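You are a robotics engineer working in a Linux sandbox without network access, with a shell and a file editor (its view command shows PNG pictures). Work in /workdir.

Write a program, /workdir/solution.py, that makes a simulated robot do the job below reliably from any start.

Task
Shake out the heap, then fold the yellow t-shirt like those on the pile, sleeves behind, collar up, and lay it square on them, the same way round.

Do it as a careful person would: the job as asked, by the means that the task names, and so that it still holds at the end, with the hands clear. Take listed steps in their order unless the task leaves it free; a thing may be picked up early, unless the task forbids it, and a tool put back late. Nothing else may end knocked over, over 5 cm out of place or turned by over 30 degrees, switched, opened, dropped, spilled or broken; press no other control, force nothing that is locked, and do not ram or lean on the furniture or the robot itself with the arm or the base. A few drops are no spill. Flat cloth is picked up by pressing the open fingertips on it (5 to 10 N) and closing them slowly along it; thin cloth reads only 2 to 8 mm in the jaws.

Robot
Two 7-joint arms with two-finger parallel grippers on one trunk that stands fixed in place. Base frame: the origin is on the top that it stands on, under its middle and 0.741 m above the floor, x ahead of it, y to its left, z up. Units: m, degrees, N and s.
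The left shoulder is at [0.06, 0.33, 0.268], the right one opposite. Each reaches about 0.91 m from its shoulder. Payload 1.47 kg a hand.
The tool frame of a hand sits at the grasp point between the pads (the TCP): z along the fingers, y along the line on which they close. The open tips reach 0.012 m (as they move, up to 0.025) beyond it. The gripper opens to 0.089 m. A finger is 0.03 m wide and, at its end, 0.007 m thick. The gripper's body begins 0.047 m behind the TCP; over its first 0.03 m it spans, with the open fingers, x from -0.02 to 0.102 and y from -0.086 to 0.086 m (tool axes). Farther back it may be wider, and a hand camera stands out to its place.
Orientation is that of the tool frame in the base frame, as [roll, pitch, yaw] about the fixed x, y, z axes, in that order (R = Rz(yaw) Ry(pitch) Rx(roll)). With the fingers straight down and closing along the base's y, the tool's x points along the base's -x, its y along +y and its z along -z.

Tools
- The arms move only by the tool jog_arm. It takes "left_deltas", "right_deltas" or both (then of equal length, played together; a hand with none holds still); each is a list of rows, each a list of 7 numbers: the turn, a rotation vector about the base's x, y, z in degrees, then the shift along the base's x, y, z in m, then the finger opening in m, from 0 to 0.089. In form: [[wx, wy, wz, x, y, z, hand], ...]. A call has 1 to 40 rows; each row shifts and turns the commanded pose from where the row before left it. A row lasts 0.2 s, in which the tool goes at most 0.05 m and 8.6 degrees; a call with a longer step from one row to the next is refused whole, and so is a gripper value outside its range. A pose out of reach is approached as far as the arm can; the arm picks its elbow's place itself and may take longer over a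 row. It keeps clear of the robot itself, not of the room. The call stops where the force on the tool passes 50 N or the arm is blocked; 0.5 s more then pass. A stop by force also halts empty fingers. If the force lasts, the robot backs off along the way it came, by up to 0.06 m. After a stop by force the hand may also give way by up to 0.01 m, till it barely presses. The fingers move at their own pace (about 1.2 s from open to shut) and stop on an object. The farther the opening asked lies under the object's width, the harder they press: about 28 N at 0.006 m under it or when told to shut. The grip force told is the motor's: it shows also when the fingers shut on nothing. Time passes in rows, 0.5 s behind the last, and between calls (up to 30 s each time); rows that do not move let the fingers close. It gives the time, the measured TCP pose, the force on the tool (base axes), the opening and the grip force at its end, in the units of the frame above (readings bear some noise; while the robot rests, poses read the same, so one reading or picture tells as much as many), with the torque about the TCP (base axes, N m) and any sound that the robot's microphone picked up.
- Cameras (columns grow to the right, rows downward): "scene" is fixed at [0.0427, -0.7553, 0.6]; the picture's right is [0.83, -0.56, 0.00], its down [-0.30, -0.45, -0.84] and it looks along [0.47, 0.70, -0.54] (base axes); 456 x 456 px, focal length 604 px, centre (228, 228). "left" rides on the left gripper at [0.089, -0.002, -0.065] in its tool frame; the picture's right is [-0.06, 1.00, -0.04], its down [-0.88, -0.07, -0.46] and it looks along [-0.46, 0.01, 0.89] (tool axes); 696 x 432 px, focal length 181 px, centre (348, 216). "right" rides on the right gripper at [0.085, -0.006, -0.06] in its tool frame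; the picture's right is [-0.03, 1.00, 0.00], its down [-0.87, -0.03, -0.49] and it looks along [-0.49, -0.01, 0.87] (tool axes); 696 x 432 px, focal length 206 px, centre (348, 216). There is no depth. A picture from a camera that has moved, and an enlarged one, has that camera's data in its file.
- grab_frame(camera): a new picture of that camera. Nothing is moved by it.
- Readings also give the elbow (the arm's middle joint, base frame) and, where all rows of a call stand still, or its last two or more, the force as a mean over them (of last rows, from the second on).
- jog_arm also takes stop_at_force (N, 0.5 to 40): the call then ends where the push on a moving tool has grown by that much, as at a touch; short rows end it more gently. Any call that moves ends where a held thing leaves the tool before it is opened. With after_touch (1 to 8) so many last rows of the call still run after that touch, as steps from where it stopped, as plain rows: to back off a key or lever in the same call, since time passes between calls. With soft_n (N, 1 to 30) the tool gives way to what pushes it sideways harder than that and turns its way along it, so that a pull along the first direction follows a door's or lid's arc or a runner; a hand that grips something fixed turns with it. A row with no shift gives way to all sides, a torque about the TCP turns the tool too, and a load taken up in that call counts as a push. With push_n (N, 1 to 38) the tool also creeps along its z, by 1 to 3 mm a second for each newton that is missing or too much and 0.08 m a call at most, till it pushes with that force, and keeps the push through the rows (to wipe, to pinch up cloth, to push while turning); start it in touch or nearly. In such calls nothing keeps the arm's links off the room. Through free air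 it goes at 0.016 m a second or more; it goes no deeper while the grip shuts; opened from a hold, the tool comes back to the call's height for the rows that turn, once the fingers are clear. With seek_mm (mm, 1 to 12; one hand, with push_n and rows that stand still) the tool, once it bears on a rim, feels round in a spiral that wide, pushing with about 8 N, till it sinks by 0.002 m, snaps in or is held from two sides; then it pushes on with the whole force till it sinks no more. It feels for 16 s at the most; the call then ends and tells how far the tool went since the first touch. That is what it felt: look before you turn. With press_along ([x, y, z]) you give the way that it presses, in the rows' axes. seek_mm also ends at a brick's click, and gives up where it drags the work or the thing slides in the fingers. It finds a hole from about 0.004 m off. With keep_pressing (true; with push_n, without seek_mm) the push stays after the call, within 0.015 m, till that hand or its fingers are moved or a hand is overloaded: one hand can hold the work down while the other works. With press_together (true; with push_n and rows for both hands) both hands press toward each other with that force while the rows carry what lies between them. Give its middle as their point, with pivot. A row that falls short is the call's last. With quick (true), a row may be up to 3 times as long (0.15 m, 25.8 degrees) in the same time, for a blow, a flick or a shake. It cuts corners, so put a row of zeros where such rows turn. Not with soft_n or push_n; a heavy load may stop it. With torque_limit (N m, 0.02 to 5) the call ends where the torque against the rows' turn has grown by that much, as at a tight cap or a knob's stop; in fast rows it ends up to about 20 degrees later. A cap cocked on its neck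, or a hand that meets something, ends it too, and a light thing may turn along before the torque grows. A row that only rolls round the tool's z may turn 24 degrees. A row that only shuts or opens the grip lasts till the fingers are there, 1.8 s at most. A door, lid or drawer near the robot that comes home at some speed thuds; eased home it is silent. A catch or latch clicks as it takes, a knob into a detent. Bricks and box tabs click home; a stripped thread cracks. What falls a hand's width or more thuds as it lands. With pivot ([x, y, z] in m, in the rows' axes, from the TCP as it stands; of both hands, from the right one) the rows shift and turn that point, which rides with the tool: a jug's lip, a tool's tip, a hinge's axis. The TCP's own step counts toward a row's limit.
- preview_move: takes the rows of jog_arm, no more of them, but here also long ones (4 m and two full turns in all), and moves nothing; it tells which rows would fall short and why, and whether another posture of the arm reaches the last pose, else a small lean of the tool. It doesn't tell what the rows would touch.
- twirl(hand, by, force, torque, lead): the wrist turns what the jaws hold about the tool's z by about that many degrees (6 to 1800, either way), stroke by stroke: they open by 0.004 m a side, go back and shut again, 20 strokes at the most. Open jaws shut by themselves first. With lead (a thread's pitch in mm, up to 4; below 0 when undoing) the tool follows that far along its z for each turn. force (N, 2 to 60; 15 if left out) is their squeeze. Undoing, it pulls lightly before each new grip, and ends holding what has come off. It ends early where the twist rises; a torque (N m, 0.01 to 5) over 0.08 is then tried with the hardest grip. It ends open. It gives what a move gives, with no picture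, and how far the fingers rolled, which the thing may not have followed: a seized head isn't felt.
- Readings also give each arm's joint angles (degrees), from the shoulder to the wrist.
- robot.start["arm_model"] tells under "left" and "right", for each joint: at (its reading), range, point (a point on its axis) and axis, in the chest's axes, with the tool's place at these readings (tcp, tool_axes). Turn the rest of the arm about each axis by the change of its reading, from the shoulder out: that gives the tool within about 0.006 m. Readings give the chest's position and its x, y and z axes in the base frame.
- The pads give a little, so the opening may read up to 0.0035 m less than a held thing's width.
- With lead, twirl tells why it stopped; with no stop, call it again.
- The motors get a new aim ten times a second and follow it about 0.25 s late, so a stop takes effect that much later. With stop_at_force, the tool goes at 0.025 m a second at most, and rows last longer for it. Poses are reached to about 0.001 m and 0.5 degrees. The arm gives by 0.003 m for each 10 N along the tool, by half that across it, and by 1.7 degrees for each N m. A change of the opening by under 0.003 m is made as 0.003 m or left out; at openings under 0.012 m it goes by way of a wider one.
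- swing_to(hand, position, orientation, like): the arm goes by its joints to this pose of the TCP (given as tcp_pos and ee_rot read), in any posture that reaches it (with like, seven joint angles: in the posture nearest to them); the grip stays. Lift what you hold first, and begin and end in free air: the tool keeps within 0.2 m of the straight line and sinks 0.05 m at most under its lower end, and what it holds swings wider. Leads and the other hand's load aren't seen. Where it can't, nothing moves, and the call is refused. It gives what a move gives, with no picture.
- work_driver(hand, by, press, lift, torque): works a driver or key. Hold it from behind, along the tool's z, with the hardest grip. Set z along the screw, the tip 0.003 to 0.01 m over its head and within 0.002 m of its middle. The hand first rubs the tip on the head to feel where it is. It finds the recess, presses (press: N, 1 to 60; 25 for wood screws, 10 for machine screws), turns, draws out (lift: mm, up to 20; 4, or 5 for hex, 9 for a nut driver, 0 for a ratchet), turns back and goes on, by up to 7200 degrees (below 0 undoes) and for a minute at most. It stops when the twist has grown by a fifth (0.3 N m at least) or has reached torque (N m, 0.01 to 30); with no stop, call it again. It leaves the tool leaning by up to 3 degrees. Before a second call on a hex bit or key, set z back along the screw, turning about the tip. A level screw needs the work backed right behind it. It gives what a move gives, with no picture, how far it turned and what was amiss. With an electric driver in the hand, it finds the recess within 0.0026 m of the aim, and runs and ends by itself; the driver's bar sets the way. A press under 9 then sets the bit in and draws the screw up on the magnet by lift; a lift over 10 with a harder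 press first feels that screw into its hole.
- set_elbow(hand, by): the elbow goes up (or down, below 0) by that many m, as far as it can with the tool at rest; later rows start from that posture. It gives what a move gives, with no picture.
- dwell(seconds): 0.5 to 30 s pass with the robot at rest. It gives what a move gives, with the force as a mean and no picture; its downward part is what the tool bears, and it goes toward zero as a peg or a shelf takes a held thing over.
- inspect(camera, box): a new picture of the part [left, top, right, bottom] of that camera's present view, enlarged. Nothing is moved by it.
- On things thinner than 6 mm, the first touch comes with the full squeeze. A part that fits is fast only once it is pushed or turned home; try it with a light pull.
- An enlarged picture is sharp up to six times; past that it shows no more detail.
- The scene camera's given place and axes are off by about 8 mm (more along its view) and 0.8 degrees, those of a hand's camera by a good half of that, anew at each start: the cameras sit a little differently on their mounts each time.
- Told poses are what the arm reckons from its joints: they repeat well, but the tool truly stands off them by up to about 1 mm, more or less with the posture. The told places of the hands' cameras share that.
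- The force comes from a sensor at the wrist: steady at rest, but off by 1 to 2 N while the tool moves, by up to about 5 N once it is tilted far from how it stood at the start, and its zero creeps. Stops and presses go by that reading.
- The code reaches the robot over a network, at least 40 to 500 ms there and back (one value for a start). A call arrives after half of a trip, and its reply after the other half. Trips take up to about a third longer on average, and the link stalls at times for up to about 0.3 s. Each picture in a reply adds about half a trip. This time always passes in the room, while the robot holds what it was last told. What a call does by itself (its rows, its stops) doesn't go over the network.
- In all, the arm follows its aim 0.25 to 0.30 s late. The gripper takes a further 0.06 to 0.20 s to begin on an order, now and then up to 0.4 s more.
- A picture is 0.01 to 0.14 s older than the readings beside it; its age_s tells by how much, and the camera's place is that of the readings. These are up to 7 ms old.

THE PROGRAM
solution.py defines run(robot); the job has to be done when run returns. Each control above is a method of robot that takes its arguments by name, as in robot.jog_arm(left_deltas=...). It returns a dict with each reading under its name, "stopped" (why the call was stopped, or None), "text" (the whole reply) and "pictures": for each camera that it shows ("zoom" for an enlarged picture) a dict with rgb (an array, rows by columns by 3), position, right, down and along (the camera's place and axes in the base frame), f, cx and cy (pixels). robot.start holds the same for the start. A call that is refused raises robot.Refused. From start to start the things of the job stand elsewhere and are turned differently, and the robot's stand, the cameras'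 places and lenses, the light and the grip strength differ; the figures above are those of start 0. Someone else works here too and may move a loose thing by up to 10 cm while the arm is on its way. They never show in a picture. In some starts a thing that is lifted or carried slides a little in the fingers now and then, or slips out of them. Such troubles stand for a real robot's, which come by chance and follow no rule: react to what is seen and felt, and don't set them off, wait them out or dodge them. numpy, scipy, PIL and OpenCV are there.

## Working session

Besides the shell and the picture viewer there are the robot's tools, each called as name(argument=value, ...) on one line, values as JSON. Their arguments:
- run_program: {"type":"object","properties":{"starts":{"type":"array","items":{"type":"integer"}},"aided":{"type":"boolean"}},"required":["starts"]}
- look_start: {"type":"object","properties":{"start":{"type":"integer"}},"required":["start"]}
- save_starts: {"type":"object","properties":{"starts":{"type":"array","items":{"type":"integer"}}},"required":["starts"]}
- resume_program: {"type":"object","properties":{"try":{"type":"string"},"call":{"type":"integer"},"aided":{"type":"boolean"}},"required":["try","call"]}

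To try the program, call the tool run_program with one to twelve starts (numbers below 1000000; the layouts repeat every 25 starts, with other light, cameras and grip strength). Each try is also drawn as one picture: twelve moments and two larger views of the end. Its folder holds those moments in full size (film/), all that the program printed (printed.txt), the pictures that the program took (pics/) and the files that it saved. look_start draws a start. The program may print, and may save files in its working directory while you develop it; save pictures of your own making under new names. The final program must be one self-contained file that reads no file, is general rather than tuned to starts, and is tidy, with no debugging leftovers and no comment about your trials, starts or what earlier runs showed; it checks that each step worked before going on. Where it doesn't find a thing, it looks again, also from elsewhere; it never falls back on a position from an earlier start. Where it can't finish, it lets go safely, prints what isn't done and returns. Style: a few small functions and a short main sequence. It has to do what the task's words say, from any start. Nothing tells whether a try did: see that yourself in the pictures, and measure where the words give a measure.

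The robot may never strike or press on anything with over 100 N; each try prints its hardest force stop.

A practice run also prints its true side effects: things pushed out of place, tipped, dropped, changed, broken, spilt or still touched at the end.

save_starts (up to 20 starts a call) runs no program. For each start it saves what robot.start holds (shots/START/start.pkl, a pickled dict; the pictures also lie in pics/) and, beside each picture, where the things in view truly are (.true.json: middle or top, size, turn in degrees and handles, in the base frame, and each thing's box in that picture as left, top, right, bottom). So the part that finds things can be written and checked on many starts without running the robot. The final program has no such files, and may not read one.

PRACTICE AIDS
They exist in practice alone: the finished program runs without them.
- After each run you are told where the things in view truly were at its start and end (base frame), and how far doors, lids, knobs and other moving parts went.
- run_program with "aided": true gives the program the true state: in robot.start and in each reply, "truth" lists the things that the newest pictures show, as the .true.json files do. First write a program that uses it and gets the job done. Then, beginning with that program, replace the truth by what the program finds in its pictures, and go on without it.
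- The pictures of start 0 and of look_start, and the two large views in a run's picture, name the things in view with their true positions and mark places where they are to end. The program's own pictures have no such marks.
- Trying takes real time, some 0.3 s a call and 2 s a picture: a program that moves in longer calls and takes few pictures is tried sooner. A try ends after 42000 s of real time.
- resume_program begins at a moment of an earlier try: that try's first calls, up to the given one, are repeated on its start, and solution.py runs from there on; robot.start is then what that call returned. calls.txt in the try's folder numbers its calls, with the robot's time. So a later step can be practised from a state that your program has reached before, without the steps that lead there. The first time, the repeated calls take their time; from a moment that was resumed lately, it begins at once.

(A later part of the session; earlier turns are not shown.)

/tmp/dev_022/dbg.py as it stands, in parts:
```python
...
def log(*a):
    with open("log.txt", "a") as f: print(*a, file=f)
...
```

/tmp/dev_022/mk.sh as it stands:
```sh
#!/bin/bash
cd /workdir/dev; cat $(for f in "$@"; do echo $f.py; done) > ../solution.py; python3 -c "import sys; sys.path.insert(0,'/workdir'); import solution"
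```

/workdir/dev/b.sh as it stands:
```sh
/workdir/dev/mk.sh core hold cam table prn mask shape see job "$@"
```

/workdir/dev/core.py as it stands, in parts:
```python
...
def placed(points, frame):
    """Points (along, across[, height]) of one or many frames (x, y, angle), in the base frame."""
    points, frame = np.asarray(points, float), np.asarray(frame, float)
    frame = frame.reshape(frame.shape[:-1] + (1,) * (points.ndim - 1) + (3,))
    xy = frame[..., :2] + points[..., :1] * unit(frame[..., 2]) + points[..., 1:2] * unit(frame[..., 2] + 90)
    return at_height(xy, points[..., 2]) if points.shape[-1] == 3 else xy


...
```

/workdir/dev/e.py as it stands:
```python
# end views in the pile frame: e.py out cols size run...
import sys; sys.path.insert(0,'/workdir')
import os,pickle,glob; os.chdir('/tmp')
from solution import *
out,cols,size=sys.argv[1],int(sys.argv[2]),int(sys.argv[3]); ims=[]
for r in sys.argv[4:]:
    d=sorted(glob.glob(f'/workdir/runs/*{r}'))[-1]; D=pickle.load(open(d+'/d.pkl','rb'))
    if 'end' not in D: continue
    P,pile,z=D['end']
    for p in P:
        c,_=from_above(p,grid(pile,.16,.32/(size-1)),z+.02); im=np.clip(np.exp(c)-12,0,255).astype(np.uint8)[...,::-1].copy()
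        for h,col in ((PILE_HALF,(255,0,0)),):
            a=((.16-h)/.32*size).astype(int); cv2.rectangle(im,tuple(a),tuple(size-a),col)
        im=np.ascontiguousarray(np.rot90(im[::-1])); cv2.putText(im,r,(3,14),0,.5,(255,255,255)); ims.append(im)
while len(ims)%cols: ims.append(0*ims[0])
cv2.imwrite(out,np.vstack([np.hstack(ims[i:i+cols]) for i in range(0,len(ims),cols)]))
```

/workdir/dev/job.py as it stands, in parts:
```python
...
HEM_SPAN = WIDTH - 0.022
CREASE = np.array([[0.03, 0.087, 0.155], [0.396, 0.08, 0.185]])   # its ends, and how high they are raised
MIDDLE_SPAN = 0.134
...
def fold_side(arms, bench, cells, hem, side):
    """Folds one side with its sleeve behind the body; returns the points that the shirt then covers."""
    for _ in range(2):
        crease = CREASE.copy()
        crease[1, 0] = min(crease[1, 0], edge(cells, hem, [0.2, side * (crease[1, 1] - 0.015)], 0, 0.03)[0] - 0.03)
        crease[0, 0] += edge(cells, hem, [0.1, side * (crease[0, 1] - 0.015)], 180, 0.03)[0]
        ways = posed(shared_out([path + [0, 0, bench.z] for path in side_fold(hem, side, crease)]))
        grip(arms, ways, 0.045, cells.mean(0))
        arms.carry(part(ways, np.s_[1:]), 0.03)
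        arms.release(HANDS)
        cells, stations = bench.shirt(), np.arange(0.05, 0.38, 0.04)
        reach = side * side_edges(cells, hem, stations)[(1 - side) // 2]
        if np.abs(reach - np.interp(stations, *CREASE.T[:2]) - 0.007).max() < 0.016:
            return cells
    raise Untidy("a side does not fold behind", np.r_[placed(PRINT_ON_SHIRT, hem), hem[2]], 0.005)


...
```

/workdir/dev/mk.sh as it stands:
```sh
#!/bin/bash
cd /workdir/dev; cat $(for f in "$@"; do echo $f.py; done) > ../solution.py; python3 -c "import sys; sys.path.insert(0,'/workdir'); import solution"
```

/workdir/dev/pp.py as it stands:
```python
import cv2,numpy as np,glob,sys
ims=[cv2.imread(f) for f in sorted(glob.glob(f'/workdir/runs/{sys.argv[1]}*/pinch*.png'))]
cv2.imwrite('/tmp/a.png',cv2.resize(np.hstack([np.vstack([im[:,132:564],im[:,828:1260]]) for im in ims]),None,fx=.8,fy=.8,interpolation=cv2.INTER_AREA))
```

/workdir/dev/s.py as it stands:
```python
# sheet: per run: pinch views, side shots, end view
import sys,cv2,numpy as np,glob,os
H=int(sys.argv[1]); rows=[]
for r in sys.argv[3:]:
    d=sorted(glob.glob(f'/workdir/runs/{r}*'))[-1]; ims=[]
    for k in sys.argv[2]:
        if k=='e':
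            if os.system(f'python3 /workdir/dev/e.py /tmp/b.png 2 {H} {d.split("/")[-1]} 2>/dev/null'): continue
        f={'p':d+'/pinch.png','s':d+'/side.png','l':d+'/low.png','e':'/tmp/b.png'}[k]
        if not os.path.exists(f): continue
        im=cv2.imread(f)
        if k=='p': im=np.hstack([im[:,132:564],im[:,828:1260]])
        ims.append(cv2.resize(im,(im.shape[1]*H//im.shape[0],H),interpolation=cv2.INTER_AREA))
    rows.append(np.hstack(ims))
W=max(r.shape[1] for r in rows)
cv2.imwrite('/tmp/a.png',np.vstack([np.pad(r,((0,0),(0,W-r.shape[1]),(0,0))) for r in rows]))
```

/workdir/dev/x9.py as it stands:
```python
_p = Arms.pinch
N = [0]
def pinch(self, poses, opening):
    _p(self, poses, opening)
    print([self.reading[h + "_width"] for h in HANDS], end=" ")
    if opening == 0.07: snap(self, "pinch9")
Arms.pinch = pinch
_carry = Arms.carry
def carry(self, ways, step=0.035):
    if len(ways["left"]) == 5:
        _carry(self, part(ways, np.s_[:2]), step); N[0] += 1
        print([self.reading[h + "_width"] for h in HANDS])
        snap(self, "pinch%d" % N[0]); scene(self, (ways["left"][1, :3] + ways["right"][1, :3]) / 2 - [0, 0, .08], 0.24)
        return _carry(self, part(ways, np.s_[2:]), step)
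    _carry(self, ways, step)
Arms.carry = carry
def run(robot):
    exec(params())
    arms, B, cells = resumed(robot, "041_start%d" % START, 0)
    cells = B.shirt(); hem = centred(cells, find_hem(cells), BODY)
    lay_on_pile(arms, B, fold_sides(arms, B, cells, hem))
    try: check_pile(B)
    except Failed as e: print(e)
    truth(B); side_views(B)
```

```bash
cd /workdir; sed -i "s/re.match('/re.match(r'/" dev/f.py; cat > dev/all.sh <<'E'
#!/bin/bash
cd /workdir; d=$(ls -d runs/$1* | tail -1); python3 dev/pp.py $1; mv /tmp/a.png /tmp/p.png; python3 dev/s.py 400 sl $1; mv /tmp/a.png /tmp/s.png; python3 dev/f.py 346 ${d#runs/}
python3 - <<'F'
import cv2,numpy as np
p,s,a=[cv2.imread(f'/tmp/{k}.png') for k in 'psa']; a=a[:,:a.shape[1]//2]; p=cv2.resize(p,(p.shape[1]*520//p.shape[0],520)); a=cv2.resize(a,(a.shape[1]*400//a.shape[0],400)); a=np.pad(a,((0,120),(0,0),(0,0)))
rows=[np.hstack([p,a]),s]; W=max(r.shape[1] for r in rows)
cv2.imwrite('/tmp/a.png',np.vstack([np.pad(r,((0,0),(0,W-r.shape[1]),(0,0))) for r in rows]))
F
grep '## centred' $d/log.txt
E
chmod +x dev/all.sh; dev/all.sh 043
```

```text
## centred [0.601, -0.183, 140.509] [[0.156, 0.159, 0.167, 0.217, 0.167], [-0.158, -0.16, -0.158, -0.192, -0.182]]
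```

View /tmp/a.png

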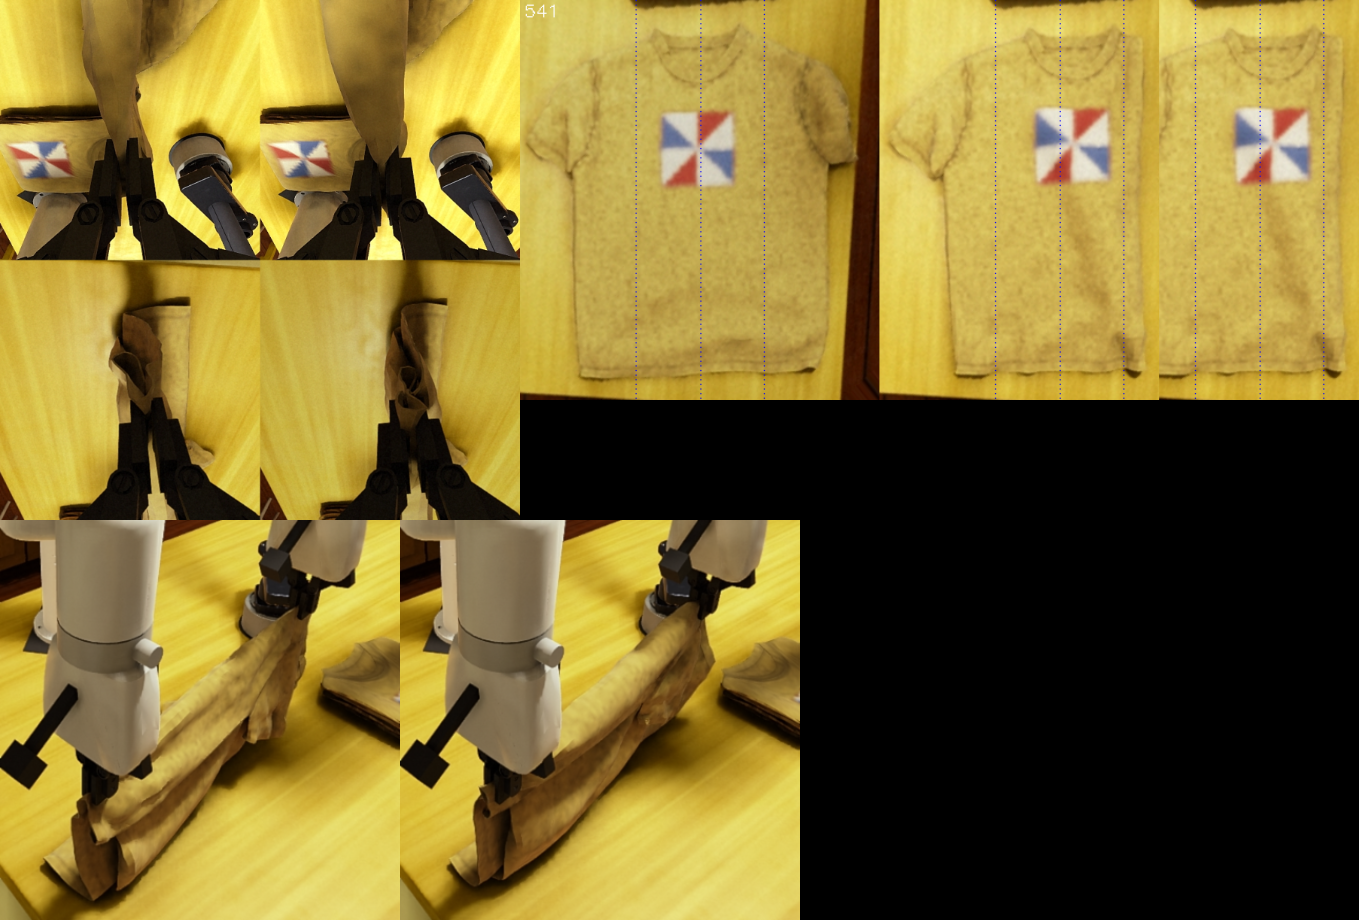

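```bash
cd /workdir; sed -i 's/\[\[0.03, 0.087, 0.155\], \[0.396, 0.08, 0.185\]\]/[[0.03, 0.074, 0.155], [0.396, 0.067, 0.185]]/; s/\*CREASE.T\[:2\]) - 0.007)/*CREASE.T[:2]) - 0.016)/; s/side \* (crease\[1, 1\] - 0.015)\], 0, 0.03)/side * crease[1, 1]], 0, 0.03)/; s/side \* (crease\[0, 1\] - 0.015)\], 180/side * crease[0, 1]], 180/' dev/job.py; echo '[""]' > dev/queue.json; dev/b.sh dbg dbg2 res x9
```

```text
(no output)
```

resume_program(try="041_start541", call=95, aided=true)

```text
start 541: the program ran to its end; ended at 211 s after 78 calls; force stops 0; side effects: none; picture: runs/044_start541/film.png
truly, at the start (base frame, m): yellow t-shirt middle [0.344, -0.306, 0.03], its own corners (two of the hem, then the upper outer ends) [[0.276, -0.265, 0.0], [0.341, -0.299, 0.0], [0.329, -0.415, -0.001], [0.342, -0.212, -0.001]], the middle of its top edge [0.401, -0.372, 0.004], 21% lying open; folded t-shirt middle [0.167, 0.18, 0.03], turned 142.0 degrees
truly, at the end (base frame, m): yellow t-shirt middle [0.169, 0.194, 0.059], its own corners (two of the hem, then the upper outer ends) [[0.137, 0.079, 0.047], [0.079, 0.146, 0.051], [0.109, 0.207, 0.071], [0.127, 0.216, 0.074]], the middle of its top edge [0.127, 0.101, 0.054], 24% lying open; folded t-shirt middle [0.167, 0.18, 0.03], turned 142.0 degrees; folded t-shirt middle [0.162, 0.182, 0.008], turned 140.0 degrees

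[0.0036, 0.0041] [0.0036, 0.0041]
[0.0041, 0.0043] [0.0036, 0.0043]
[0.0072, 0.0065] STOP t=197.4 None ['right hand out of reach, approached as far as the arm can: row 6 (row 6: the arm is stretched; short by 0.028 m and 0.0 degrees)']
end t=203 ([-0.005, 0.008], 2.5) [-0.118 -0.101] [0.107 0.102] pile [1.66000e-01 1.80000e-01 2.32789e+02] -0.0018 0.0359
true ('centre', [-0.013, -0.006]) ('corners', [[0.089, -0.077], [0.081, 0.091], [-0.104, 0.084], [-0.104, -0.082]]) ('own_corners', [[0.098, 0.038], [0.08, -0.049], [0.013, -0.062], [-0.005, -0.053]]) ('neck', [0.087, 0.017]) 0.096
```

```bash
cd /workdir; dev/all.sh 044
```

```text
## centred [0.601, -0.183, 140.47] [[0.156, 0.161, 0.167, 0.217, 0.155], [-0.158, -0.16, -0.158, -0.192, -0.182]]
## centred [0.596, -0.18, 137.431] [[0.074, 0.08, 0.082, 0.085, 0.088], [-0.078, -0.075, -0.085, -0.085, -0.085]]
```

View /tmp/a.png

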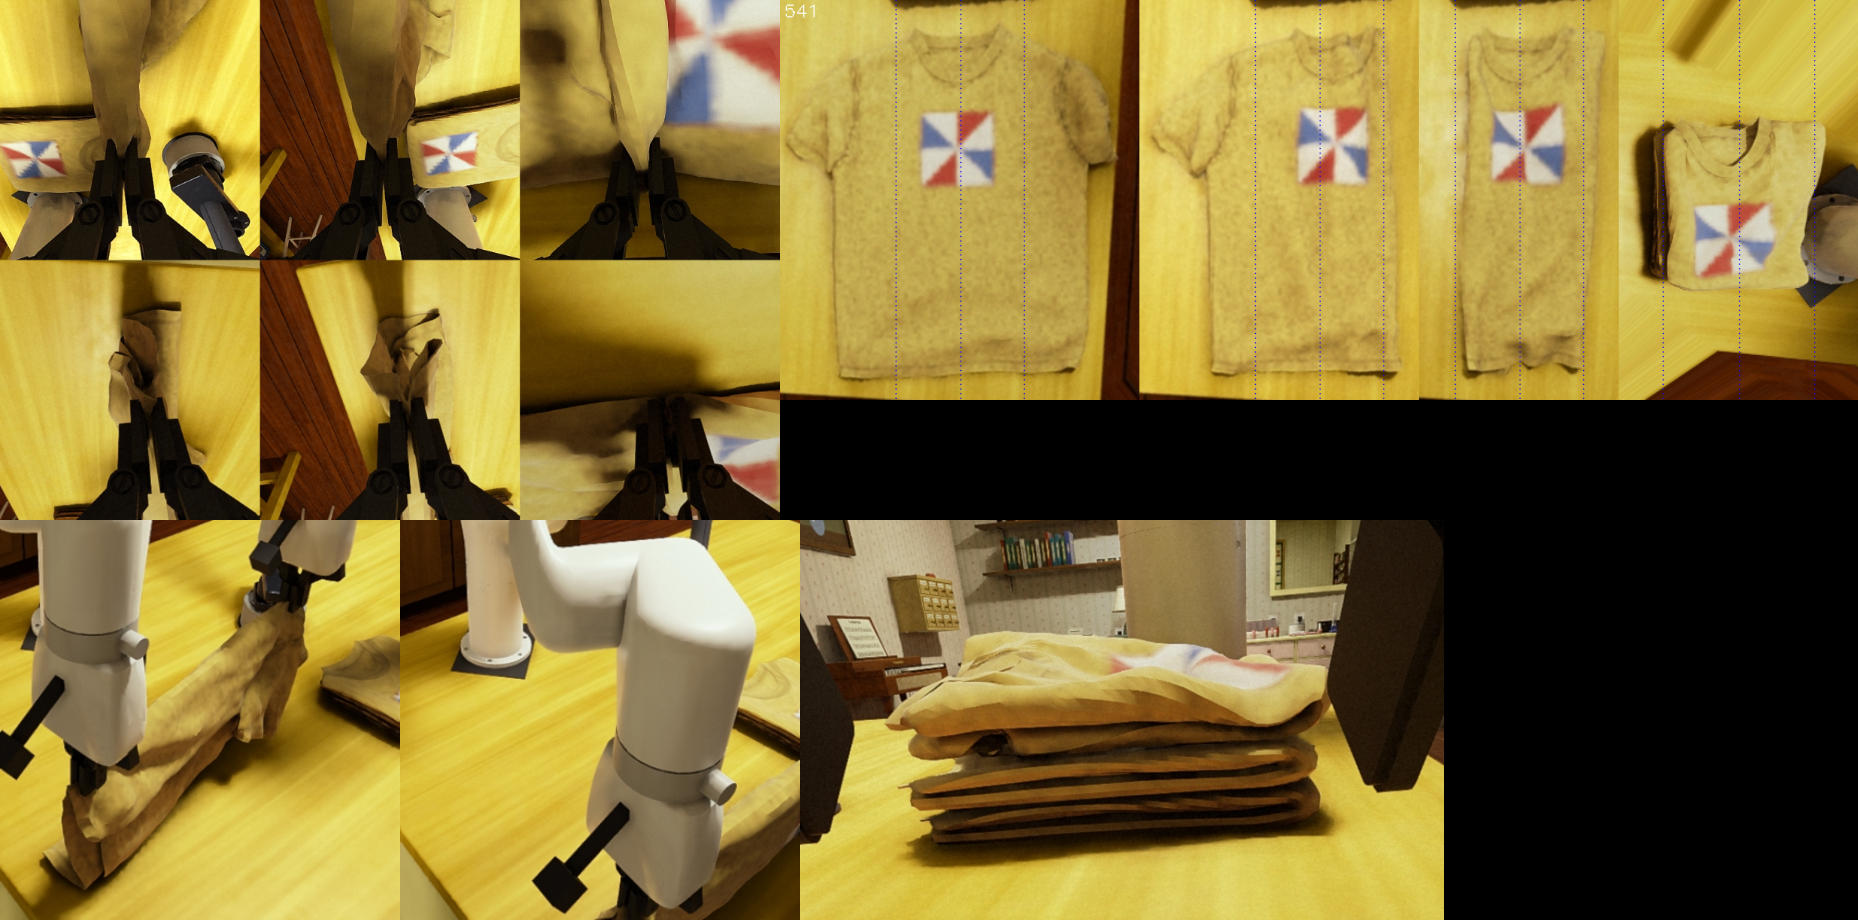

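```bash
cd /workdir
sed -i 's/\[\[0.03, 0.074, 0.155\], \[0.396, 0.067, 0.185\]\]/[[0.022, 0.087, 0.155], [0.403, 0.079, 0.185]]/; s/side \* crease\[1, 1\]\], 0, 0.03)\[0\] - 0.03)/side * crease[1, 1]], 0, 0.03)[0] - 0.024)/' dev/job.py
cat >> dev/x9.py <<'E'
SW = None
_sf = side_fold
def side_fold(frames, side, crease=CREASE):
    if SW is None: return _sf(frames, side, crease)
    return [placed(([along, across, 0] + np.c_[np.zeros(6), sw]) * [1, side, 1], frames) for (along, across, up), sw in zip(crease, SW)]
E
sed -i 's/exec(params())/exec(params(), globals())/' dev/x9.py
echo '["", "SW=[[[0,0],[-.035,.06],[-.105,.105],[-.10,.075],[-.025,.022],[-.005,.009]],[[0,0],[-.04,.07],[-.125,.14],[-.115,.10],[-.025,.027],[-.005,.011]]]"]' > dev/queue.json; dev/b.sh dbg dbg2 res x9
```

```text
(no output)
```

resume_program(try="041_start541", call=95, aided=true)

```text
start 541: the program ran to its end; ended at 211 s after 78 calls; force stops 0; side effects: none; picture: runs/045_start541/film.png
truly, at the start (base frame, m): yellow t-shirt middle [0.344, -0.306, 0.03], its own corners (two of the hem, then the upper outer ends) [[0.276, -0.265, 0.0], [0.341, -0.299, 0.0], [0.329, -0.415, -0.001], [0.342, -0.212, -0.001]], the middle of its top edge [0.401, -0.372, 0.004], 21% lying open; folded t-shirt middle [0.167, 0.18, 0.03], turned 142.0 degrees
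truly, at the end (base frame, m): yellow t-shirt middle [0.172, 0.194, 0.056], its own corners (two of the hem, then the upper outer ends) [[0.159, 0.077, 0.045], [0.052, 0.16, 0.045], [0.157, 0.173, 0.056], [0.124, 0.206, 0.07]], the middle of its top edge [0.11, 0.103, 0.042], 27% lying open; folded t-shirt middle [0.167, 0.18, 0.03], turned 142.0 degrees; folded t-shirt middle [0.162, 0.182, 0.008], turned 140.0 degrees

[0.0041, 0.0036] [0.0041, 0.0036]
[0.0041, 0.0043] [0.0041, 0.0041]
[0.0077, 0.0072] STOP t=197.4 None ['right hand out of reach, approached as far as the arm can: row 6 (row 6: the arm is stretched; short by 0.024 m and 0.0 degrees)']
end t=203 ([0.0, 0.0], -1.5) [-0.12  -0.103] [0.11  0.104] pile [1.66000e-01 1.80000e-01 2.32813e+02] -0.0018 0.0359
true ('centre', [-0.014, -0.004]) ('corners', [[0.09, -0.09], [0.092, 0.086], [-0.107, 0.083], [-0.107, -0.087]]) ('own_corners', [[0.087, 0.056], [0.085, -0.079], [0.011, -0.003], [0.005, -0.049]]) ('neck', [0.096, 0.002]) 0.079
```

resume_program(try="041_start541", call=95, aided=true)

```text
start 541: the program ran to its end; ended at 210 s after 81 calls; force stops 0; side effects: none; picture: runs/046_start541/film.png
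truly, at the start (base frame, m): yellow t-shirt middle [0.344, -0.306, 0.03], its own corners (two of the hem, then the upper outer ends) [[0.276, -0.265, 0.0], [0.341, -0.299, 0.0], [0.329, -0.415, -0.001], [0.342, -0.212, -0.001]], the middle of its top edge [0.401, -0.372, 0.004], 21% lying open; folded t-shirt middle [0.167, 0.18, 0.03], turned 142.0 degrees
truly, at the end (base frame, m): yellow t-shirt middle [0.173, 0.193, 0.058], its own corners (two of the hem, then the upper outer ends) [[0.161, 0.07, 0.049], [0.055, 0.164, 0.044], [0.087, 0.223, 0.068], [0.141, 0.173, 0.053]], the middle of its top edge [0.11, 0.114, 0.044], 26% lying open; folded t-shirt middle [0.167, 0.18, 0.03], turned 142.0 degrees; folded t-shirt middle [0.162, 0.182, 0.008], turned 140.0 degrees
SW=[[[0,0],[-.035,.06],[-.105,.105],[-.10,.075],[-.025,.022],[-.005,.009]],[[0,0],[-.04,.07],[-.125,.14],[-.115,.10],[-.025,.027],[-.005,.011]]]
[0.0041, 0.0036] [0.0036, 0.0036]
[0.0043, 0.0043] [0.0043, 0.0041]
[0.0077, 0.0067] STOP t=197.5 None ['right hand out of reach, approached as far as the arm can: row 6 (row 6: the arm is stretched; short by 0.026 m and 0.0 degrees)']
end t=202 ([-0.002, -0.007], 0.5) [-0.121 -0.111] [0.103 0.107] pile [1.66000e-01 1.80000e-01 2.32788e+02] -0.0018 0.0359
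true ('centre', [-0.014, -0.002]) ('corners', [[0.073, -0.097], [0.077, 0.099], [-0.107, 0.084], [-0.108, -0.082]]) ('own_corners', [[0.091, 0.062], [0.08, -0.079], [0.014, -0.089], [0.021, -0.016]]) ('neck', [0.087, -0.005]) 0.083
```

```bash
cd /workdir; dev/all.sh 045; cp /tmp/a.png /tmp/a1.png; dev/all.sh 046; python3 -c "
import cv2,numpy as np
a,b=cv2.imread('/tmp/a1.png'),cv2.imread('/tmp/a.png'); W=max(a.shape[1],b.shape[1])
cv2.imwrite('/tmp/a.png',np.vstack([np.pad(r,((0,0),(0,W-r.shape[1]),(0,0))) for r in (a,b)]))"
```

```text
## centred [0.601, -0.183, 140.475] [[0.156, 0.159, 0.167, 0.217, 0.167], [-0.158, -0.16, -0.158, -0.192, -0.182]]
## centred [0.597, -0.18, 139.083] [[0.092, 0.092, 0.092, 0.094, 0.086], [-0.092, -0.091, -0.092, -0.091, -0.091]]
## centred [0.604, -0.179, 142.662] [[0.158, 0.16, 0.162, 0.21, 0.168], [-0.156, -0.16, -0.162, -0.198, -0.187]]
## centred [0.601, -0.171, 141.836] [[0.085, 0.088, 0.087, 0.088, 0.079], [-0.088, -0.088, -0.086, -0.082, -0.078]]
```

View /tmp/a.png

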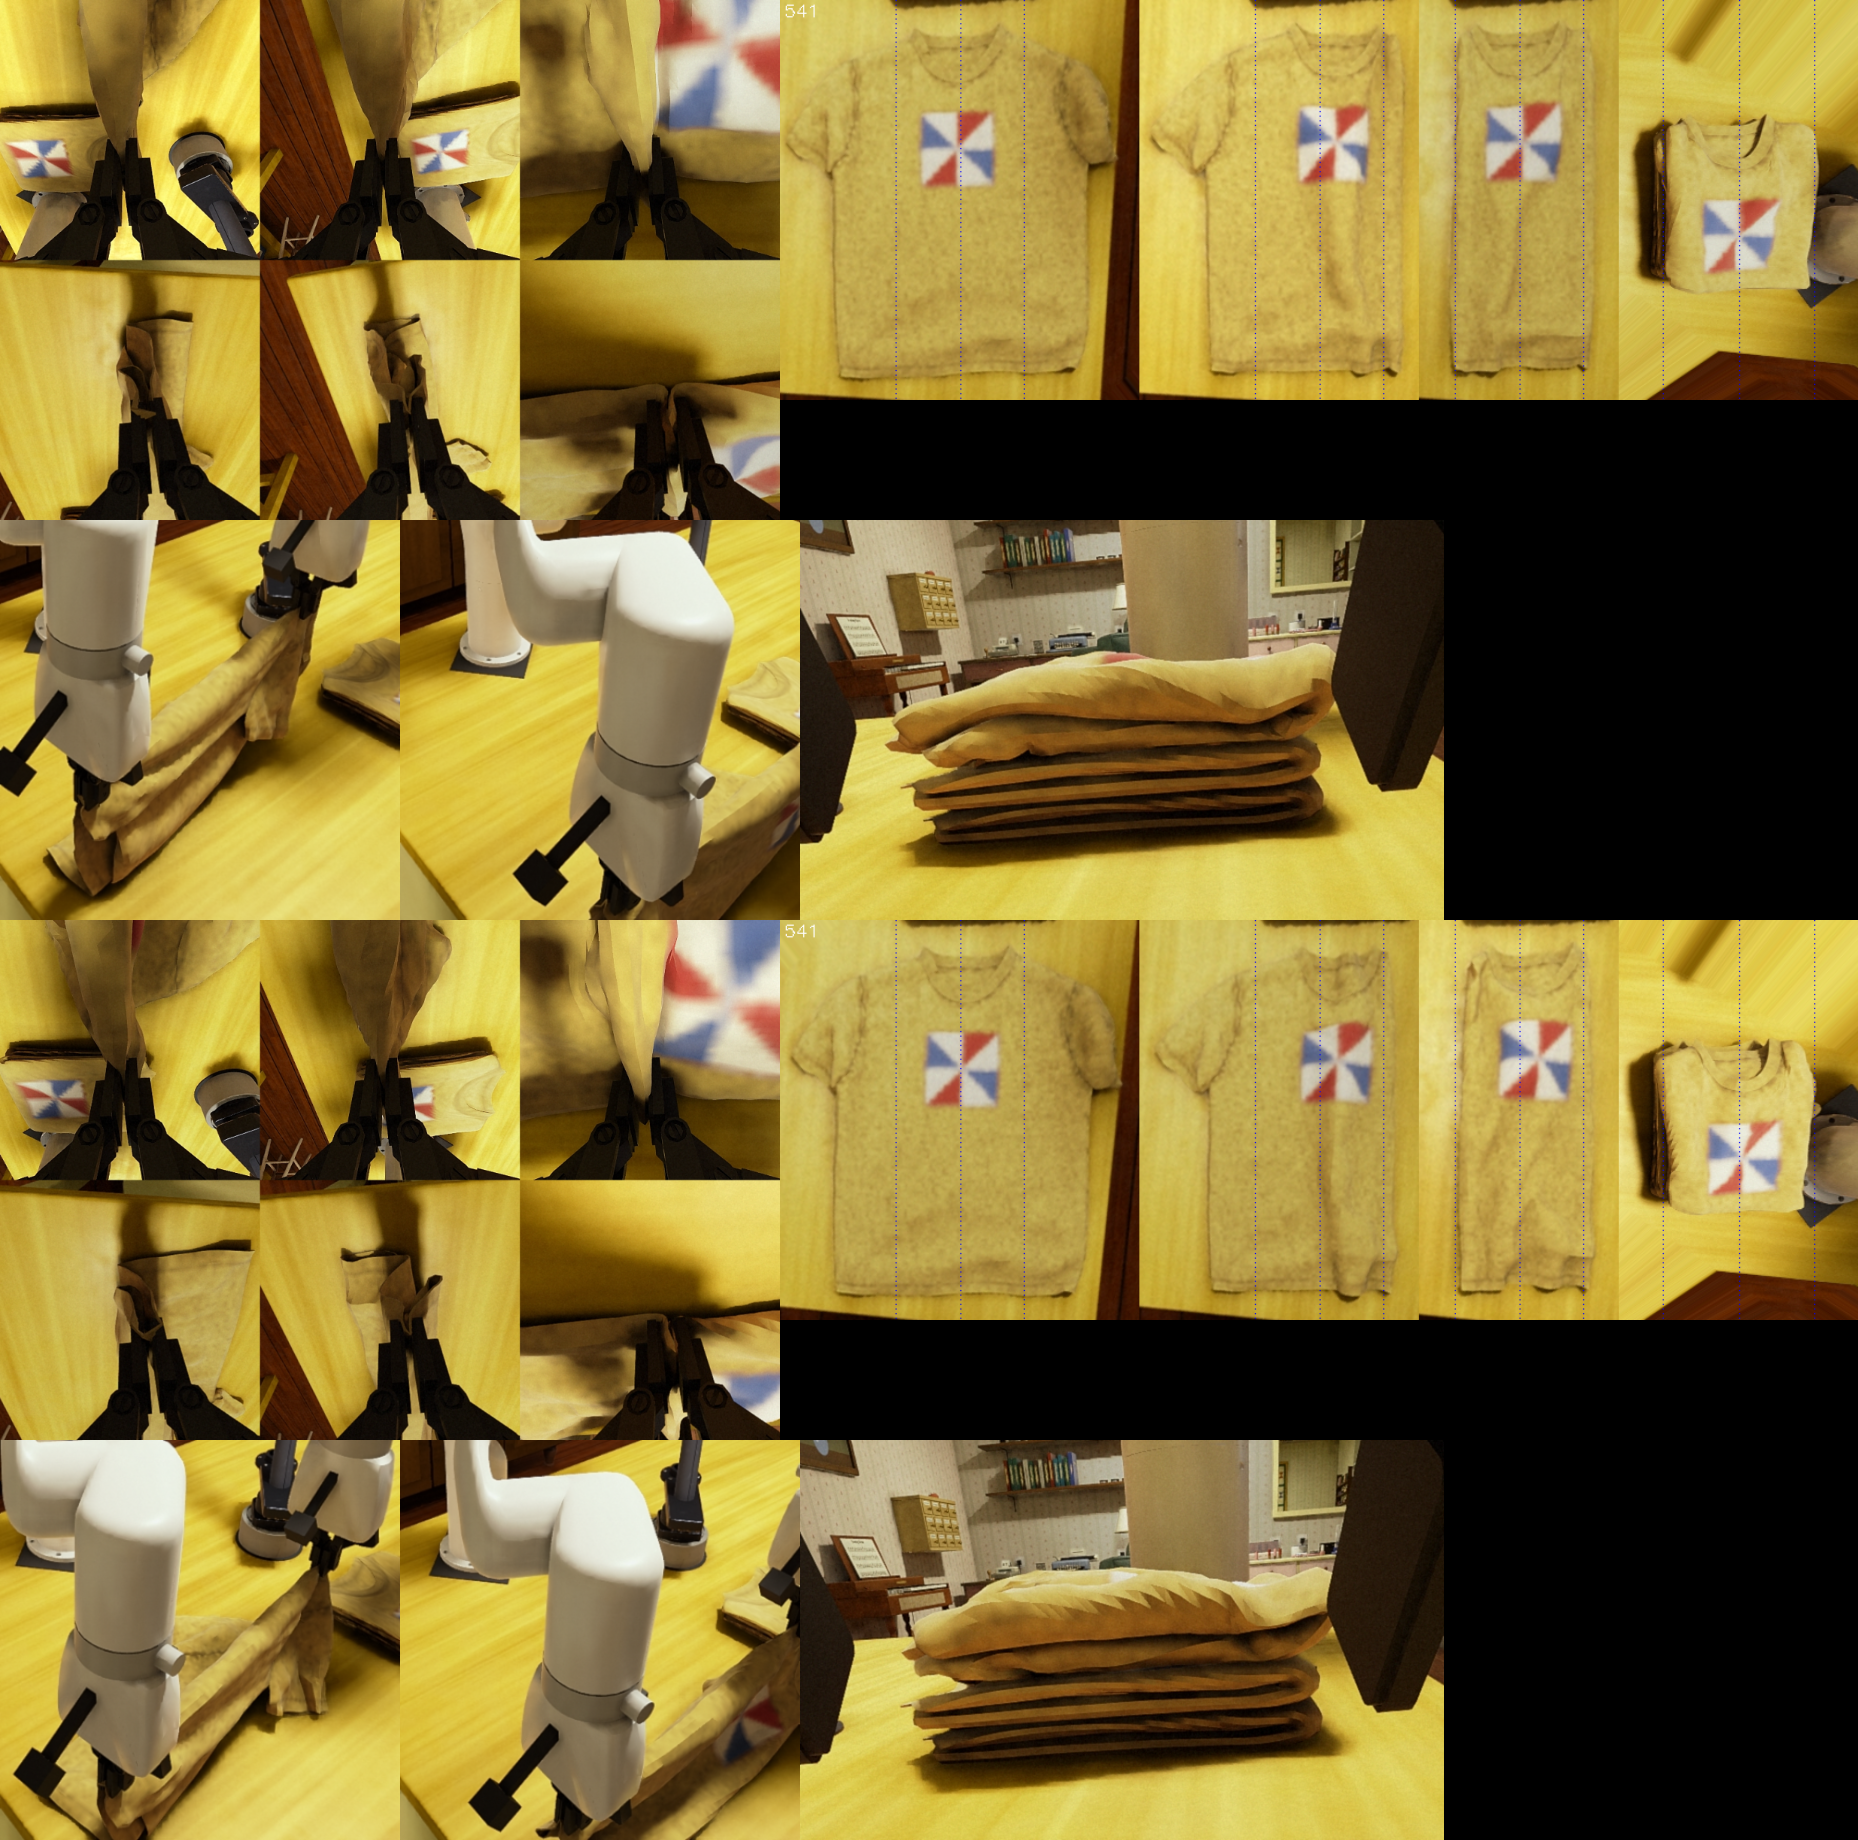

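```bash
cd /workdir; cat dev/b.sh; wc -l dev/*.py
```

```text
/workdir/dev/mk.sh core hold cam table prn mask shape see job "$@"
   124 dev/base.py
    82 dev/cam.py
   232 dev/core.py
    21 dev/dbg.py
    64 dev/dbg2.py
    16 dev/e.py
    26 dev/f.py
    27 dev/hold.py
   316 dev/job.py
   267 dev/job_029.py
   244 dev/job_aided.py
    17 dev/lint.py
    18 dev/m.py
    60 dev/mask.py
    45 dev/mask_old.py
    30 dev/mkset.py
    24 dev/o.py
    12 dev/p1.py
     3 dev/pp.py
    31 dev/prn.py
    31 dev/res.py
    16 dev/s.py
   123 dev/see.py
    57 dev/shape.py
    78 dev/stub.py
    17 dev/t1.py
    24 dev/t10.py
    26 dev/t11.py
    17 dev/t12.py
    26 dev/t13.py
    12 dev/t14.py
    26 dev/t15.py
    16 dev/t16.py
    17 dev/t17.py
    12 dev/t2.py
    21 dev/t20.py
    12 dev/t21.py
    22 dev/t22.py
    11 dev/t23.py
    30 dev/t24.py
    15 dev/t25.py
    22 dev/t26.py
    36 dev/t27.py
    12 dev/t28.py
    13 dev/t29.py
    31 dev/t3.py
    23 dev/t4.py
    16 dev/t5.py
    15 dev/t6.py
    17 dev/t7.py
    27 dev/t8.py
    44 dev/t9.py
    38 dev/table.py
    20 dev/u.py
    15 dev/v.py
   151 dev/x1.py
    23 dev/x2.py
    26 dev/x3.py
    33 dev/x4.py
    25 dev/x5.py
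    53 dev/x6.py
    21 dev/x7.py
    19 dev/x8.py
    29 dev/x9.py
    91 dev/xh.py
  3068 total
```

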